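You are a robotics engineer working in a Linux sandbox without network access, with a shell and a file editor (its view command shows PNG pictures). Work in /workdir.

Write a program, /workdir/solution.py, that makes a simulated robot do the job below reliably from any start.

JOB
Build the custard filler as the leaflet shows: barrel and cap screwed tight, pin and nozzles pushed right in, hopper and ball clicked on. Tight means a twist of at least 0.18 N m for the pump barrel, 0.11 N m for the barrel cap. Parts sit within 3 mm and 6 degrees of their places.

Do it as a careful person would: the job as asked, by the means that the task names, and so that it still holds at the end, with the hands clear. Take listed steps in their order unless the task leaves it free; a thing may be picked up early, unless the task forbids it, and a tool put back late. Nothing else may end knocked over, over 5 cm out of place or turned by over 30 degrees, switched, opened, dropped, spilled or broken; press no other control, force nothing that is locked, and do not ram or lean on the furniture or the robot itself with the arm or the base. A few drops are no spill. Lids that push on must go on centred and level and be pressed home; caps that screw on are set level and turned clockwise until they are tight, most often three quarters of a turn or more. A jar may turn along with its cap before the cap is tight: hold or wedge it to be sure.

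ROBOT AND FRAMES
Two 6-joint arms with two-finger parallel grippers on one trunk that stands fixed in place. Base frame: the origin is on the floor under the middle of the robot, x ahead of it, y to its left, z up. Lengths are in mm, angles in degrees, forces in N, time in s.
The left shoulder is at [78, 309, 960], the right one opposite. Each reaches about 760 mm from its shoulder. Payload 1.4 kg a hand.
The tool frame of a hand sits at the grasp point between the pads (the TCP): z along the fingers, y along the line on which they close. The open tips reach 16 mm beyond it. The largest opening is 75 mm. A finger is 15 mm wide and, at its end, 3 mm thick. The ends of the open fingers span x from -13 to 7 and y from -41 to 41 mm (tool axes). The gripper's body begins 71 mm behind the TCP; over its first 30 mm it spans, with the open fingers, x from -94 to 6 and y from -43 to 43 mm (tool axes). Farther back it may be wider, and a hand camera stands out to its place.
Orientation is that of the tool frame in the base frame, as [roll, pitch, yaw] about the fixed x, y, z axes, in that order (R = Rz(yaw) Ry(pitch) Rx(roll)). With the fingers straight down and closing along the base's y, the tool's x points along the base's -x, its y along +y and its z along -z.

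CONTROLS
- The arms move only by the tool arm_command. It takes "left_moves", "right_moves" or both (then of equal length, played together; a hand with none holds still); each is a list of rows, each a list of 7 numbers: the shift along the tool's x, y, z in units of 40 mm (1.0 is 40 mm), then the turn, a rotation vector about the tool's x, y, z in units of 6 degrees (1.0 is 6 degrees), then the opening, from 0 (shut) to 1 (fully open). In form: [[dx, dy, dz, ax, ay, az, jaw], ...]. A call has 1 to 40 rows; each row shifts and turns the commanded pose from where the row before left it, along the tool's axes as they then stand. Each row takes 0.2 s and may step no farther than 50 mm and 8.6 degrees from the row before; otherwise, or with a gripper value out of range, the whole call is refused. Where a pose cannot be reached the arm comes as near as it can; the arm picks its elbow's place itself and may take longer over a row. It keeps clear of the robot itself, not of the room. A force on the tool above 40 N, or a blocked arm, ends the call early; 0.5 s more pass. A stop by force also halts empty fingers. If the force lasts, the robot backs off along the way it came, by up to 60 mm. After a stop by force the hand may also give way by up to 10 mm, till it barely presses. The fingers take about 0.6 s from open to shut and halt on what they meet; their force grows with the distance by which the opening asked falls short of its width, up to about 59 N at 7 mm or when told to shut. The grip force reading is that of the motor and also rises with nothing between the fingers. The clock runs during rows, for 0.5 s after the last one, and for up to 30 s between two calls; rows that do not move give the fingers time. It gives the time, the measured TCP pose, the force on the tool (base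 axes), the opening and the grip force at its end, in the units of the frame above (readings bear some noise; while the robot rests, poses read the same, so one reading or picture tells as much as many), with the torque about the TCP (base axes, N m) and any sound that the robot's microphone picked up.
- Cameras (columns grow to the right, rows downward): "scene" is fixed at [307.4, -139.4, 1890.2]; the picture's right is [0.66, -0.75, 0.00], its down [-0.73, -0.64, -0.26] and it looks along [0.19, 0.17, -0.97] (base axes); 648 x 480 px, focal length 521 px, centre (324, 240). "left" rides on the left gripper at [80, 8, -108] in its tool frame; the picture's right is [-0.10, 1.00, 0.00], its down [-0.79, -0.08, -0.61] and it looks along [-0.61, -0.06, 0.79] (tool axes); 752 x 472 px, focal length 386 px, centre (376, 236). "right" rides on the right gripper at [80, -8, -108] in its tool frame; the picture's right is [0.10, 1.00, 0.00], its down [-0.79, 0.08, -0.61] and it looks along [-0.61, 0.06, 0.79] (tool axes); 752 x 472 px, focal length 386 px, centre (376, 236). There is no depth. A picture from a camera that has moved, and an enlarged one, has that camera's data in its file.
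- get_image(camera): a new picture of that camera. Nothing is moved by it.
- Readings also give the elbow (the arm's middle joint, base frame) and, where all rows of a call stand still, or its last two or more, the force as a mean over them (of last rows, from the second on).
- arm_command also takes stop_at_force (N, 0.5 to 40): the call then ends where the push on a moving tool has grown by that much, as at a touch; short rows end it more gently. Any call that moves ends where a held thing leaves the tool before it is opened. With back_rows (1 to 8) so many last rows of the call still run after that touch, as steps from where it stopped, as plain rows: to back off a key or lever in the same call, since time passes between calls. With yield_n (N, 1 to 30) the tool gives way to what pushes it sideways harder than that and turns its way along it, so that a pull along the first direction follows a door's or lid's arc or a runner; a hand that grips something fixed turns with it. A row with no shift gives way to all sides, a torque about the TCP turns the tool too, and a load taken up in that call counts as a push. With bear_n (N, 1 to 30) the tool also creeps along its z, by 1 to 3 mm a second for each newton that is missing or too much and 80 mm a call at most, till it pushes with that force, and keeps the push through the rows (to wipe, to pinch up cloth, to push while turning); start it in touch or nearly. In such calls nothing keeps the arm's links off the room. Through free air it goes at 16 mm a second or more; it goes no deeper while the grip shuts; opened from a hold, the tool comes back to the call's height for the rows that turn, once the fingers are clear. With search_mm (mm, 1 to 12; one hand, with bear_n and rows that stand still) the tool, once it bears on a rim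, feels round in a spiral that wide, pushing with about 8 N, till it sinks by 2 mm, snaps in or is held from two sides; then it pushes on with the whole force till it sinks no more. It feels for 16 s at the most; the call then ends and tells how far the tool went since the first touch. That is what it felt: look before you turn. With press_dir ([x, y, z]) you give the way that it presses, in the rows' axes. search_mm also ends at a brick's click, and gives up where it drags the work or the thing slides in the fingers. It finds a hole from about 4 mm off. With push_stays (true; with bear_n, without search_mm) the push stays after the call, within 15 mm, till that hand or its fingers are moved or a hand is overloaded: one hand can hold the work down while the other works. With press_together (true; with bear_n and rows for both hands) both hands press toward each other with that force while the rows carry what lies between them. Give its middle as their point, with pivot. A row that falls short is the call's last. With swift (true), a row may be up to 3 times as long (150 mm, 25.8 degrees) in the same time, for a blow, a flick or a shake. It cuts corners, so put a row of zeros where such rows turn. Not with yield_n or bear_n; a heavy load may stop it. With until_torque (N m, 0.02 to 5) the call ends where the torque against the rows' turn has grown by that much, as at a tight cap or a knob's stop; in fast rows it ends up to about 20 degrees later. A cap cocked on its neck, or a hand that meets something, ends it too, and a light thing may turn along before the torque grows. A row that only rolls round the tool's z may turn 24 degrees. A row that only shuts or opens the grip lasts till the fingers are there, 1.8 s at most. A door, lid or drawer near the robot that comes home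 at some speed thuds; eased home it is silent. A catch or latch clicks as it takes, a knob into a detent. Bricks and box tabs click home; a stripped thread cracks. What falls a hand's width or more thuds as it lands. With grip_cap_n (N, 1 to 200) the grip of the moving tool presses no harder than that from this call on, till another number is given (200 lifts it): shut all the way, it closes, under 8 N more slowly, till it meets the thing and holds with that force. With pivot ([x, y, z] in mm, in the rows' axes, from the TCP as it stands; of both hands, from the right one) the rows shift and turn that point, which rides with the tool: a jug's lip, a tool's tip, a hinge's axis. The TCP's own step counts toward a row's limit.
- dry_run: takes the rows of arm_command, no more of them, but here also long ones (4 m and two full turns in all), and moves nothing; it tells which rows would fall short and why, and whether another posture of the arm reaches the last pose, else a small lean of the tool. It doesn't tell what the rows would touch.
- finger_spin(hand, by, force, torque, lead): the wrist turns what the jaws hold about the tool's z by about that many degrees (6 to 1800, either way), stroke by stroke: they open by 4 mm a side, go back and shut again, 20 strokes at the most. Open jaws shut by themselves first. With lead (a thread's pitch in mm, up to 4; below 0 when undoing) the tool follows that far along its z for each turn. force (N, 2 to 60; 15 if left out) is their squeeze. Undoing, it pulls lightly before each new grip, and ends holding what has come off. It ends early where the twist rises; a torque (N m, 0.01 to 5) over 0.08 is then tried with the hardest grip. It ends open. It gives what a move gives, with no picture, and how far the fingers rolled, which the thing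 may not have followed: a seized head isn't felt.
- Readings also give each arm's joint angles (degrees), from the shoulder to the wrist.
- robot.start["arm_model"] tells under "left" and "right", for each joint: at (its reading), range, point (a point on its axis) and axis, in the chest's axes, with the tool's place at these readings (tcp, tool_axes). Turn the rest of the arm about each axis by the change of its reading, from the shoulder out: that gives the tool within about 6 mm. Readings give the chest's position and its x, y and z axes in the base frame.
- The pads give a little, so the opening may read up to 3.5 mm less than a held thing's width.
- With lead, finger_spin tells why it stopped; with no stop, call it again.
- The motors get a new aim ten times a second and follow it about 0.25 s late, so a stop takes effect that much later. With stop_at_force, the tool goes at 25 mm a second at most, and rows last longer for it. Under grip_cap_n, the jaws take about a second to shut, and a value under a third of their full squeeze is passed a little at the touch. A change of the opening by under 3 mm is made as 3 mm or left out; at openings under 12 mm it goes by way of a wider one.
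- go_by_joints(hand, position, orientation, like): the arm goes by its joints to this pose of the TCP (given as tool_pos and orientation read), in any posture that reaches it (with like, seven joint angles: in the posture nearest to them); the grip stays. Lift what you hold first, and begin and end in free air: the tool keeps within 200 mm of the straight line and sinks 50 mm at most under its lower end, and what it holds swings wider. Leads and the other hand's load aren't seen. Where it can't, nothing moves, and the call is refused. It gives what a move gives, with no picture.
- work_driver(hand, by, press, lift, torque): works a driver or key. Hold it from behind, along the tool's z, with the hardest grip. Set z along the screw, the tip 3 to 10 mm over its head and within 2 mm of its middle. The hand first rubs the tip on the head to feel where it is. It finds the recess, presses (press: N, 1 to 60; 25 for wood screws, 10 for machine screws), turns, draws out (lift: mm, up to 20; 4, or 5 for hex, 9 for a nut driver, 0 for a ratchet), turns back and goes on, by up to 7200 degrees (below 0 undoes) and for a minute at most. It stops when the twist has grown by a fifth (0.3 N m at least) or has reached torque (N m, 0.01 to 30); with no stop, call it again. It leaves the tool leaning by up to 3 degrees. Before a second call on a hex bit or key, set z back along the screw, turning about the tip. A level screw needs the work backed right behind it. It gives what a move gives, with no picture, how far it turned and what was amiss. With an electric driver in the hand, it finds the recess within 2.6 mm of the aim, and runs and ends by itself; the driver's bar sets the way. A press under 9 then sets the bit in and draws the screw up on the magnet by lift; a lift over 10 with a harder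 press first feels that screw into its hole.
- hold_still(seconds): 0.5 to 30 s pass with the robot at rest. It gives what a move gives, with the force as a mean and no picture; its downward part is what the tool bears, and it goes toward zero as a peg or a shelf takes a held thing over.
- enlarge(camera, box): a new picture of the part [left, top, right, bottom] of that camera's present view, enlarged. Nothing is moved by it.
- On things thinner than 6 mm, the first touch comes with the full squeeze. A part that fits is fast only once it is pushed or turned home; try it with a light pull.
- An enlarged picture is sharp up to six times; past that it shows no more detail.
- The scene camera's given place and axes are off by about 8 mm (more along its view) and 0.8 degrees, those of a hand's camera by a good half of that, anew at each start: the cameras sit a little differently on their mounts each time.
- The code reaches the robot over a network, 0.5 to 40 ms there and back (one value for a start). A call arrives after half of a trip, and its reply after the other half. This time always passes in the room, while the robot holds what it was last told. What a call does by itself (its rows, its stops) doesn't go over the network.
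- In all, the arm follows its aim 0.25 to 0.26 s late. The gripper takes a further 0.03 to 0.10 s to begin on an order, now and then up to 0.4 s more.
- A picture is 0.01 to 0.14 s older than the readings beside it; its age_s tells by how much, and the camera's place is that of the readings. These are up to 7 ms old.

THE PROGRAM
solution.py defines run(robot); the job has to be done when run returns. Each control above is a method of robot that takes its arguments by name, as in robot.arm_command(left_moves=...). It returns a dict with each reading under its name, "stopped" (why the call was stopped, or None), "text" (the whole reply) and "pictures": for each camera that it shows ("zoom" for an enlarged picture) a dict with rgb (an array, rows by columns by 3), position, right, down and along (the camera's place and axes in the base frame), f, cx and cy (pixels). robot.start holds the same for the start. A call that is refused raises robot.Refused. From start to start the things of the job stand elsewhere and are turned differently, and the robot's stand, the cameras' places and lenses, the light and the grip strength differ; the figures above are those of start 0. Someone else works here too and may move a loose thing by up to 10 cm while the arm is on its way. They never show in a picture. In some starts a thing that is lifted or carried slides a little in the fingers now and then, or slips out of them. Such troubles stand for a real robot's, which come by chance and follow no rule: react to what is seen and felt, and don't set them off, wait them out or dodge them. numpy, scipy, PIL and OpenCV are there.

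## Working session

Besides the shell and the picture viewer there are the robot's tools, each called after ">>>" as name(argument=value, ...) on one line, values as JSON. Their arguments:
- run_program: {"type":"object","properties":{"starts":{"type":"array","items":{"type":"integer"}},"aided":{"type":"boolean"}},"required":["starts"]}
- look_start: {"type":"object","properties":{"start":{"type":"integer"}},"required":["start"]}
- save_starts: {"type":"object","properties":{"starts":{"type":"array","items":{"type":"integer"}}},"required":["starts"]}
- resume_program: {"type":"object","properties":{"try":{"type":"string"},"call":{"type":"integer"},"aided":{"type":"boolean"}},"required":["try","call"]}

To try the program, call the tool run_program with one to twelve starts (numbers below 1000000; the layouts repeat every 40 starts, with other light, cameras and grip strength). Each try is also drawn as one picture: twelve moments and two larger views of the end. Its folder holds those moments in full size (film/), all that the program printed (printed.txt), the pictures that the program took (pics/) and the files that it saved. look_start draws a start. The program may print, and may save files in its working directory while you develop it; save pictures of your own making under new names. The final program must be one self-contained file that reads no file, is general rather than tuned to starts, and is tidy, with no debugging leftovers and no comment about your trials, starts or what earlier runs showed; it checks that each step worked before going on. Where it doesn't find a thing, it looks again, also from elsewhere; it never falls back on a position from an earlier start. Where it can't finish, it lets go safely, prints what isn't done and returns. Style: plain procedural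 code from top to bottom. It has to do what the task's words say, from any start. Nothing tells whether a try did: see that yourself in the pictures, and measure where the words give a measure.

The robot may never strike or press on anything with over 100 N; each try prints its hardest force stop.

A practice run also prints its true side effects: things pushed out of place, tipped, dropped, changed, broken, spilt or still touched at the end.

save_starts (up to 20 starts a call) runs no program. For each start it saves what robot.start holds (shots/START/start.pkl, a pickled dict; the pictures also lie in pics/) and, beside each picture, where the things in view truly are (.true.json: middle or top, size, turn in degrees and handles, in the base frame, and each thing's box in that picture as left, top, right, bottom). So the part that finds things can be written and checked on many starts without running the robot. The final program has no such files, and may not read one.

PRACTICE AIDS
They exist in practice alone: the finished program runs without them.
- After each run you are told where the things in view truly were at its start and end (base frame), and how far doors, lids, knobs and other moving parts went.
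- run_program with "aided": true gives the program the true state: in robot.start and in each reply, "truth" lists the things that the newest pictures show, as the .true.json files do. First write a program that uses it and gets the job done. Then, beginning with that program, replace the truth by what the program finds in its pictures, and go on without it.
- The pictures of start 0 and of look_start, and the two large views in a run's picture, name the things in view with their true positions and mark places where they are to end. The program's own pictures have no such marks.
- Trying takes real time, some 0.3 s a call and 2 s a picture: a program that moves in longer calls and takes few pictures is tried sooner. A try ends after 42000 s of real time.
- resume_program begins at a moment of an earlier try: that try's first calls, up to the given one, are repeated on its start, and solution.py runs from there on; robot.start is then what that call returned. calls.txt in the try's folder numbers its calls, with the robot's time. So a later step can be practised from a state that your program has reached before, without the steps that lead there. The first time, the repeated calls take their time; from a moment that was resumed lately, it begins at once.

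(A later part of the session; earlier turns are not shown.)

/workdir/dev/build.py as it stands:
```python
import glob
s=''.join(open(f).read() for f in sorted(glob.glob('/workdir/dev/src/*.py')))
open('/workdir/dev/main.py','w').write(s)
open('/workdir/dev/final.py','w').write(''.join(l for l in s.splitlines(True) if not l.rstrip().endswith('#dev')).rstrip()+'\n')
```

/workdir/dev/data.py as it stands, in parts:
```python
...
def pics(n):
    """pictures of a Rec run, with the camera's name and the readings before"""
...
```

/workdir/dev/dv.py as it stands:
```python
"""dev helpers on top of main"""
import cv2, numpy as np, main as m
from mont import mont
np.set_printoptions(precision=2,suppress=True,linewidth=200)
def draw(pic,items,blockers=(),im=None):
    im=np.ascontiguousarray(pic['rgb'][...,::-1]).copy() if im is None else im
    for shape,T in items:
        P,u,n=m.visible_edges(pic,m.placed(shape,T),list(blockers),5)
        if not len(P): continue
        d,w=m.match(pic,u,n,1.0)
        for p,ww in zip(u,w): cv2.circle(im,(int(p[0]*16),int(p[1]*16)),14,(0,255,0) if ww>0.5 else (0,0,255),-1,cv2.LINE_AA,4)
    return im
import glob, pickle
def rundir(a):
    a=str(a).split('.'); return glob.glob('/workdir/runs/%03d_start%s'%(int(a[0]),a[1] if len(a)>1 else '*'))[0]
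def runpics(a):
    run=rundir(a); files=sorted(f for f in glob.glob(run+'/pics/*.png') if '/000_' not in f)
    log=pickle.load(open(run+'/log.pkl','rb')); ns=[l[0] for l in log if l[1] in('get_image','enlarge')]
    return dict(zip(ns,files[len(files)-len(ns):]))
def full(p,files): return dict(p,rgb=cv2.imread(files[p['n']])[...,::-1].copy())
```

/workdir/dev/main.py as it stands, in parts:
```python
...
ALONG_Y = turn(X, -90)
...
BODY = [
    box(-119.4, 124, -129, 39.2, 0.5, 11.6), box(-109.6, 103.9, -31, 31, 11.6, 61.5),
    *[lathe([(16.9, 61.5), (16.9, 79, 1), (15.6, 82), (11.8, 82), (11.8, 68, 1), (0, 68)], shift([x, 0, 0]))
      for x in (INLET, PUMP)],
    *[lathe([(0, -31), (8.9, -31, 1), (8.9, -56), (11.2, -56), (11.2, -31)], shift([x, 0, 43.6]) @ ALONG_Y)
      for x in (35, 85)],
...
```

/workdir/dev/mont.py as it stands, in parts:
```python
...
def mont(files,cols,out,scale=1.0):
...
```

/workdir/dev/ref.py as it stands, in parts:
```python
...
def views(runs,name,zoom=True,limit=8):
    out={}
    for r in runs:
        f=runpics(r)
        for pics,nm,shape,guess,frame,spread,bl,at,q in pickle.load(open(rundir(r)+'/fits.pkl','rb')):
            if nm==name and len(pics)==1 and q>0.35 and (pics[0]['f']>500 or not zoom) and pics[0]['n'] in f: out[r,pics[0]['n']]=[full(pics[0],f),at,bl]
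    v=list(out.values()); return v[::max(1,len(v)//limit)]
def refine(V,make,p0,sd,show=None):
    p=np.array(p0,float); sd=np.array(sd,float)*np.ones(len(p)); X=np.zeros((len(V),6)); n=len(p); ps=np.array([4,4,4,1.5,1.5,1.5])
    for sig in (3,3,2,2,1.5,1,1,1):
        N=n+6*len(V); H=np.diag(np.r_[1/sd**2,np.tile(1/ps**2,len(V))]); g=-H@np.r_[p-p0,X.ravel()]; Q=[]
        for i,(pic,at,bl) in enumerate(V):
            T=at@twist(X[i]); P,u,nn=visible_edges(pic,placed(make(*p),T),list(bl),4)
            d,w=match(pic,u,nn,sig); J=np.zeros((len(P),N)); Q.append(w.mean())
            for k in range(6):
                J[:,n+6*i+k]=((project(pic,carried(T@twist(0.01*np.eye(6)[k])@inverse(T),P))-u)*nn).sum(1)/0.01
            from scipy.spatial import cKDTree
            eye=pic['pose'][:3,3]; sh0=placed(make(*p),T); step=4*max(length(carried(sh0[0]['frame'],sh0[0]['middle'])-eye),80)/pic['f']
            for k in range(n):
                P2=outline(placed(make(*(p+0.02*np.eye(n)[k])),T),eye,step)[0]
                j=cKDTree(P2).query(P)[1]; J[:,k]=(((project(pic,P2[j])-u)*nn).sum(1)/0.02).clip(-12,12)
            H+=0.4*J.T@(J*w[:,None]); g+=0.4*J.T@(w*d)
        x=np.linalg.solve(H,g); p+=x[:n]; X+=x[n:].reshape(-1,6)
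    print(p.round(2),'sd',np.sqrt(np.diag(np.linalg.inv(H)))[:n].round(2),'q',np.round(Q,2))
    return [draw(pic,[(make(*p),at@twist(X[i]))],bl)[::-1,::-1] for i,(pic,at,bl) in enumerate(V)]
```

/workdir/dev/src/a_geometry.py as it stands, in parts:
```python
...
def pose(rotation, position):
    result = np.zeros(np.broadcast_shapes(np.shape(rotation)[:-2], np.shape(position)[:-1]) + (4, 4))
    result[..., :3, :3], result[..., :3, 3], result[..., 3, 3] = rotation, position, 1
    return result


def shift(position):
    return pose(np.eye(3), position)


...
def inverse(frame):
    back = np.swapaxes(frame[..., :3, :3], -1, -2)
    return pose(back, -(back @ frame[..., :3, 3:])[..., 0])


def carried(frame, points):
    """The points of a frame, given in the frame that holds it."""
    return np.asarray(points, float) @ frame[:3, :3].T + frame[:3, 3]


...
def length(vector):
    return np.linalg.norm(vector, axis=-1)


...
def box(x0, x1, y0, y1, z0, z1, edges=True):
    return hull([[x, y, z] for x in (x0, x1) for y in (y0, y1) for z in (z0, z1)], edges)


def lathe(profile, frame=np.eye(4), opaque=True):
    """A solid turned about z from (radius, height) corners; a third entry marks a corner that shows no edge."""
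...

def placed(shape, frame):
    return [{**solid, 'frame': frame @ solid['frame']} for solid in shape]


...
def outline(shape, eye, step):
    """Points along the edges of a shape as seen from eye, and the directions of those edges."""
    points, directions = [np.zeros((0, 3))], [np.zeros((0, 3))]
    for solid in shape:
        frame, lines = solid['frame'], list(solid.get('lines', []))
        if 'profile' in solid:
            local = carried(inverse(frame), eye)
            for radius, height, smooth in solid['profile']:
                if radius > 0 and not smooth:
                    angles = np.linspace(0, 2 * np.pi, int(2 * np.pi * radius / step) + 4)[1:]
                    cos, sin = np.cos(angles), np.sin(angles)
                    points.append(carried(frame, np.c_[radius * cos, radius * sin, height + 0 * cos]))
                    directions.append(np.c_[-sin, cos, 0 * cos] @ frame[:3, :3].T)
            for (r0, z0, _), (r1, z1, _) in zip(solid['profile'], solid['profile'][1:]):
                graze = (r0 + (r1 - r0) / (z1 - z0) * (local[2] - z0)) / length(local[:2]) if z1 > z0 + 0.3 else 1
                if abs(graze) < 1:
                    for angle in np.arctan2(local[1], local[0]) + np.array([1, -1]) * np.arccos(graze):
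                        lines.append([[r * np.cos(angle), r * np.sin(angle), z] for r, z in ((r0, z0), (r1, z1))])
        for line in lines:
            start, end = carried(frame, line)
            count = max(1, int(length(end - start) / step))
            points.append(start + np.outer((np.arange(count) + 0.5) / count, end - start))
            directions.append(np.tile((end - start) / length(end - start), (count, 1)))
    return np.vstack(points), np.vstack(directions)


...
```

View /workdir/view/m.png

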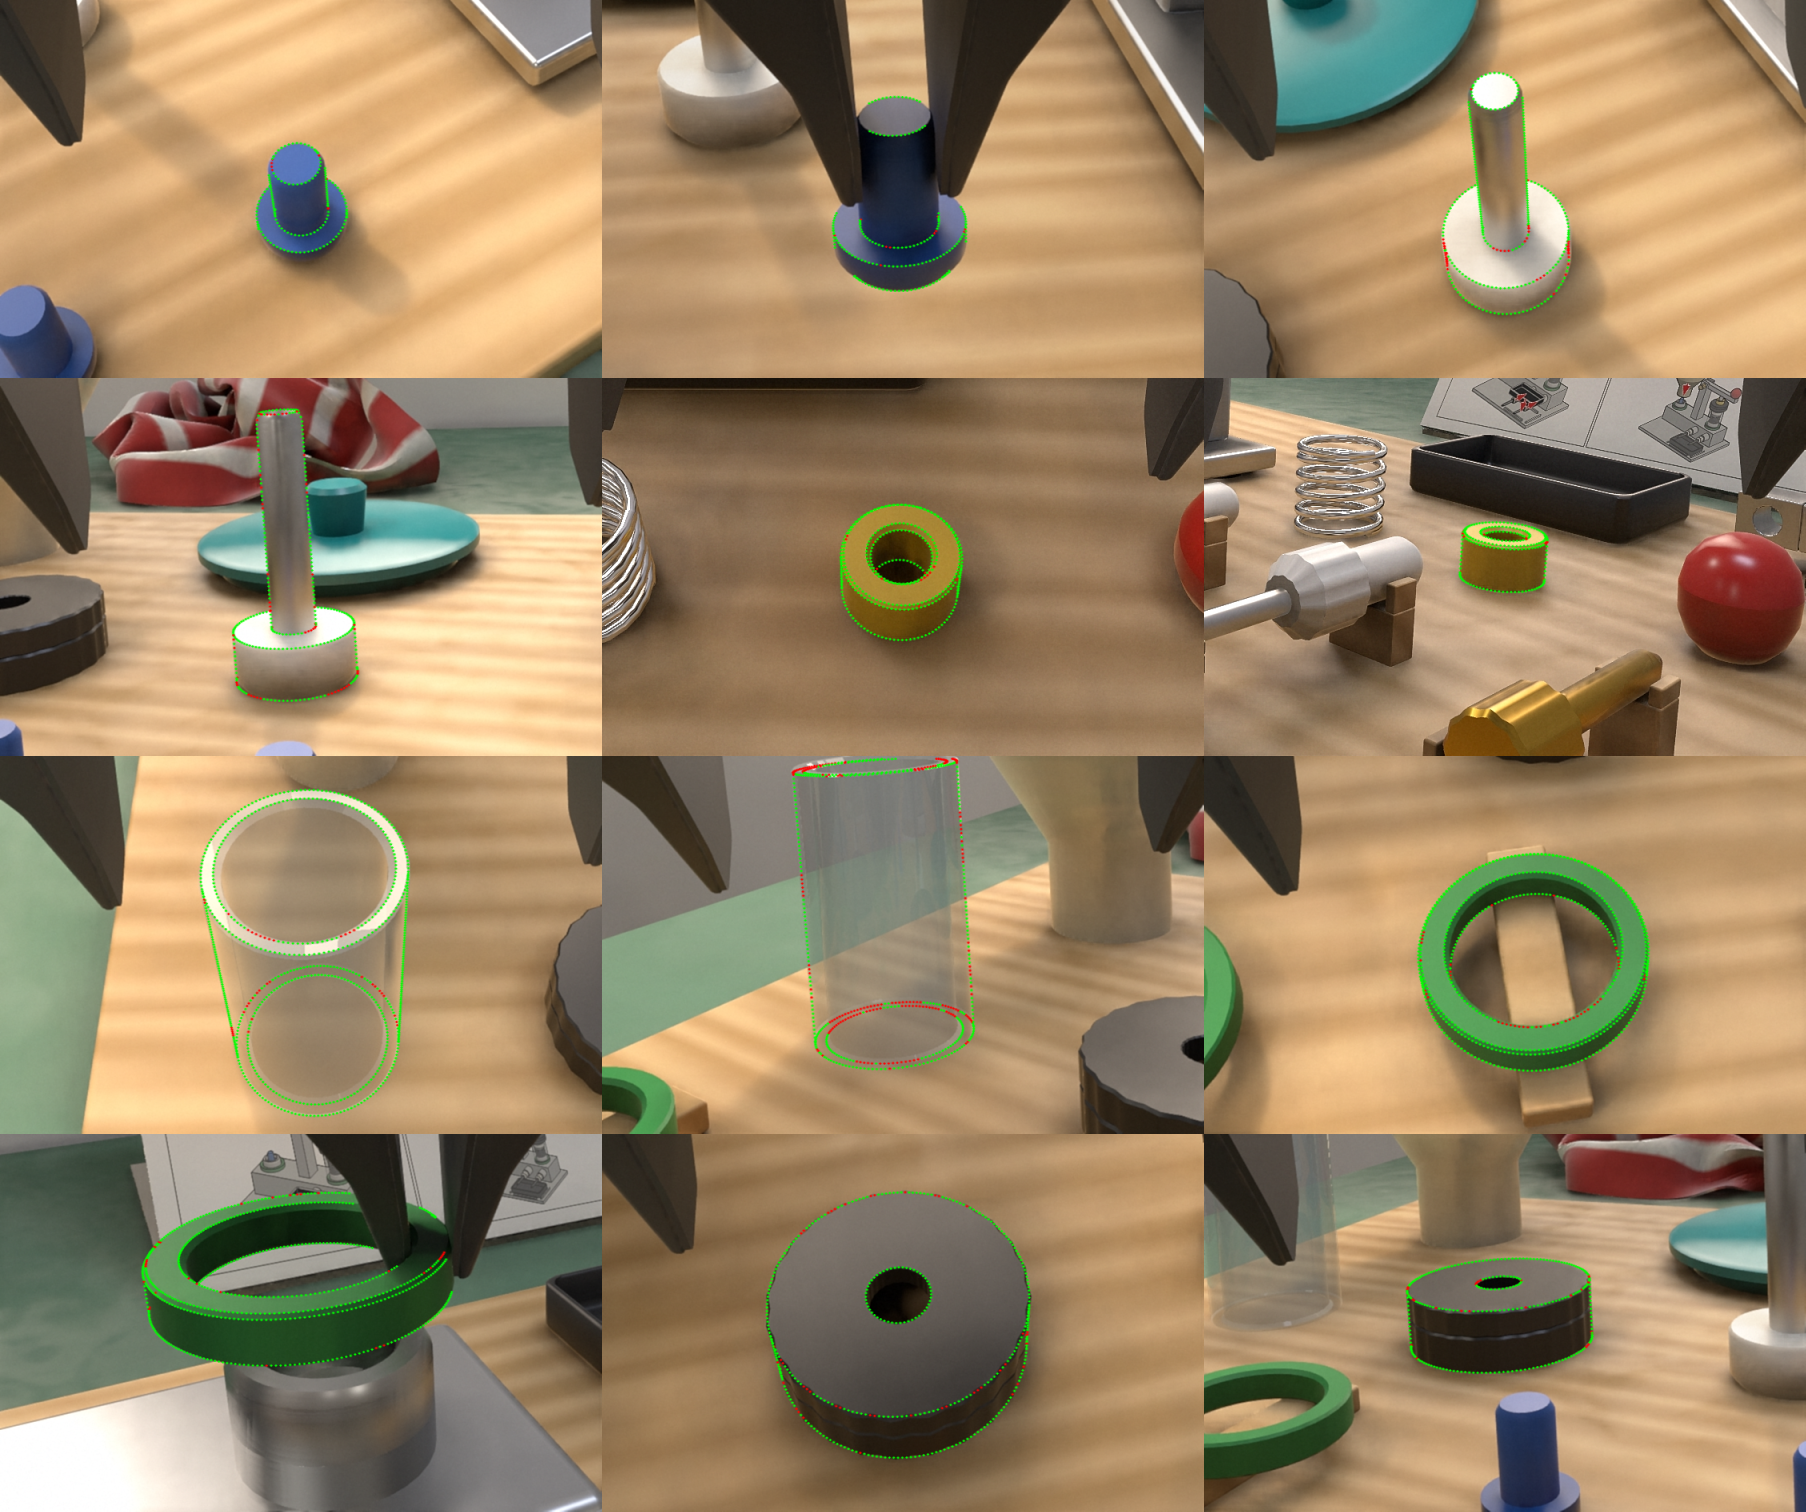

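```bash
cd /workdir/dev; python3 - <<'E'
import re
s=open('src/a_geometry.py').read()
s=s.replace('''def placed(shape, frame):''','''def sphere(radius, height):
    """A sphere whose middle lies on z, with a flat foot at the origin."""
    angles = np.linspace(-np.arcsin(height / radius), np.pi / 2, 12)
    return dict(lathe([(radius * np.cos(a), height + radius * np.sin(a), 1) for a in angles]), sphere=(radius, height))


def placed(shape, frame):''')
s=s.replace('''        if 'profile' in solid:
            local = carried(inverse(frame), eye)
            for radius, height, smooth in solid['profile']:
                if radius > 0 and not smooth:
                    angles = np.linspace(0, 2 * np.pi, int(2 * np.pi * radius / step) + 4)[1:]
                    cos, sin = np.cos(angles), np.sin(angles)
                    points.append(carried(frame, np.c_[radius * cos, radius * sin, height + 0 * cos]))
                    directions.append(np.c_[-sin, cos, 0 * cos] @ frame[:3, :3].T)
            for''','''        local, circles = carried(inverse(frame), eye), []
        if 'sphere' in solid:
            radius, height = solid['sphere']
            sight = local - height * Z
            frame = frame @ pose(Rotation.align_vectors([sight], [Z])[0].as_matrix(), height * Z)
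            circles = [(radius * np.sqrt(1 - min(1, radius ** 2 / (sight @ sight))), radius ** 2 / length(sight))]
        elif 'profile' in solid:
            circles = [(radius, height) for radius, height, smooth in solid['profile'] if radius > 0 and not smooth]
            for''')
s=s.replace('''        for line in lines:
            start, end''','''        for radius, height in circles:
            angles = np.linspace(0, 2 * np.pi, int(2 * np.pi * radius / step) + 4)[1:]
            cos, sin = np.cos(angles), np.sin(angles)
            points.append(carried(frame, np.c_[radius * cos, radius * sin, height + 0 * cos]))
            directions.append(np.c_[-sin, cos, 0 * cos] @ frame[:3, :3].T)
        for line in lines:
            start, end''')
open('src/a_geometry.py','w').write(s)
s=open('ref.py').read()
s=s.replace("if nm==name and len(pics)==1 and q>0.35 and (pics[0]['f']>500 or not zoom) and pics[0]['n'] in f: out[r,pics[0]['n']]=[full(pics[0],f),at,bl]","if nm==name and q>0.35 and (pics[-1]['f']>500 or not zoom) and pics[-1]['n'] in f: out[r,pics[-1]['n']]=[pics,at,bl,f]")
s=s.replace("v=list(out.values()); return v[::max(1,len(v)//limit)]","v=list(out.values()); return [([full(p,f) for p in pics],at,bl) for pics,at,bl,f in v[::max(1,len(v)//limit)]]")
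s=s.replace("for i,(pic,at,bl) in enumerate(V):\n            T=","for i,pic,at,bl in [(i,pic,at,bl) for i,(pics,at,bl) in enumerate(V) for pic in pics]:\n            T=")
s=s.replace("draw(pic,[","draw(pic[-1],[")
open('ref.py','w').write(s)
E
python3 build.py; cat > /tmp/a.py <<'E'
import sys; sys.path.insert(0,'/workdir/dev')
from ref import *
ims=[]
print('ball'); ims+=refine(views([20],'ball'),lambda r:[sphere(r,14.6)],[16.2],.3)
print('lid'); ims+=refine(views([20],'lid'),lambda a,b,c,r,R,h,t:[lathe([(0,a),(54,a),(54,b),(0,c)]),lathe([(r,c),(R,h),(t,30),(0,30)])],[7.6,10.3,12.5,9.9,11.9,27.8,10.2],.4)
print('pin'); ims+=refine(views([20],'pin'),lambda R,a,r,b,t,l:[lathe([(0,-a),(R-1,-a),(R,1-a),(R,-1),(R-1,0),(0,0)],ALONG_Y),lathe([(r,0),(r,b,1),(t,l),(0,l)],ALONG_Y)],[8.8,16.3,4,37,1.8,42],[.2,.3,.1,.5,.4,.1])
print('nozzle'); ims+=refine(views([20],'nozzle'),lambda R,a,b,c,r,l,s,e:[lathe([(0,-a),(b,-a),(R,-c),(R,0),(0,0)],ALONG_Y),lathe([(r,0),(r,l),(0,l)],ALONG_Y),lathe([(0,-e),(1.8,-e),(s,4.5-e,1),(s,-a)],ALONG_Y)],[9.9,18,5.7,14,7,23,3,61],[.15,.3,.4,.5,.1,.2,.3,.2])
print('hopper'); ims+=refine(views([20],'hopper'),lambda r,a,R,b,h,i:[lathe([(0,0),(r,0),(r,a,1)]),lathe([(0,a),(r,a,1),(R,b,1),(R,h),(i,h),(i,83,1),(0,83)])],[22,32,52.1,82.4,108.4,49.4],[.1,.5,.3,.5,.3,.3])
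print('body'); ims+=refine(views([15,16],'body',limit=7),lambda R,c,t,r,z,x0,x1,y,h:[BODY[0],box(-x0,x1,-y,y,11.6,z),*[lathe([(R,z),(R,c,1),(t,h),(r,h),(r,68,1),(0,68)],shift([x,0,0])) for x in (-80,70)],*BODY[4:]],[17,79,15.6,11.9,61.5,109.6,103.9,31,82],[.3,.7,.3,.3,.3,.3,.5,.3,.3])[::3]
mont(ims,3,'/workdir/view/m.png',0.8)
E
python3 /tmp/a.py
```

```text
ball
[16.28] sd [0.19] q [0.7  0.52]
lid
[ 6.85 10.44 11.48  9.87 11.97 27.9  10.31] sd [0.1  0.09 0.14 0.13 0.11 0.12 0.16] q [0.65]
pin
[ 8.94 17.08  4.02 36.82  1.53 41.98] sd [0.05 0.09 0.03 0.11 0.13 0.1 ] q [0.63 0.55]
nozzle
[ 9.98 17.97  5.77 14.03  7.05 22.87  2.97 60.96] sd [0.06 0.11 0.07 0.11 0.05 0.15 0.03 0.18] q [0.63 0.61]
hopper
[ 21.81  32.05  52.37  82.74 108.8   48.75] sd [0.07 0.22 0.13 0.27 0.23 0.14] q [0.8]
body
[ 16.88  79.32  15.59  11.91  61.23 109.83 103.92  30.66  81.76] sd [0.01 0.2  0.01 0.01 0.04 0.03 0.03 0.02 0.04] q [0.66 0.73 0.65 0.71 0.67 0.69 0.61 0.69 0.64 0.69 0.67 0.69 0.72 0.7  0.66 0.72 0.65 0.7 ]
```

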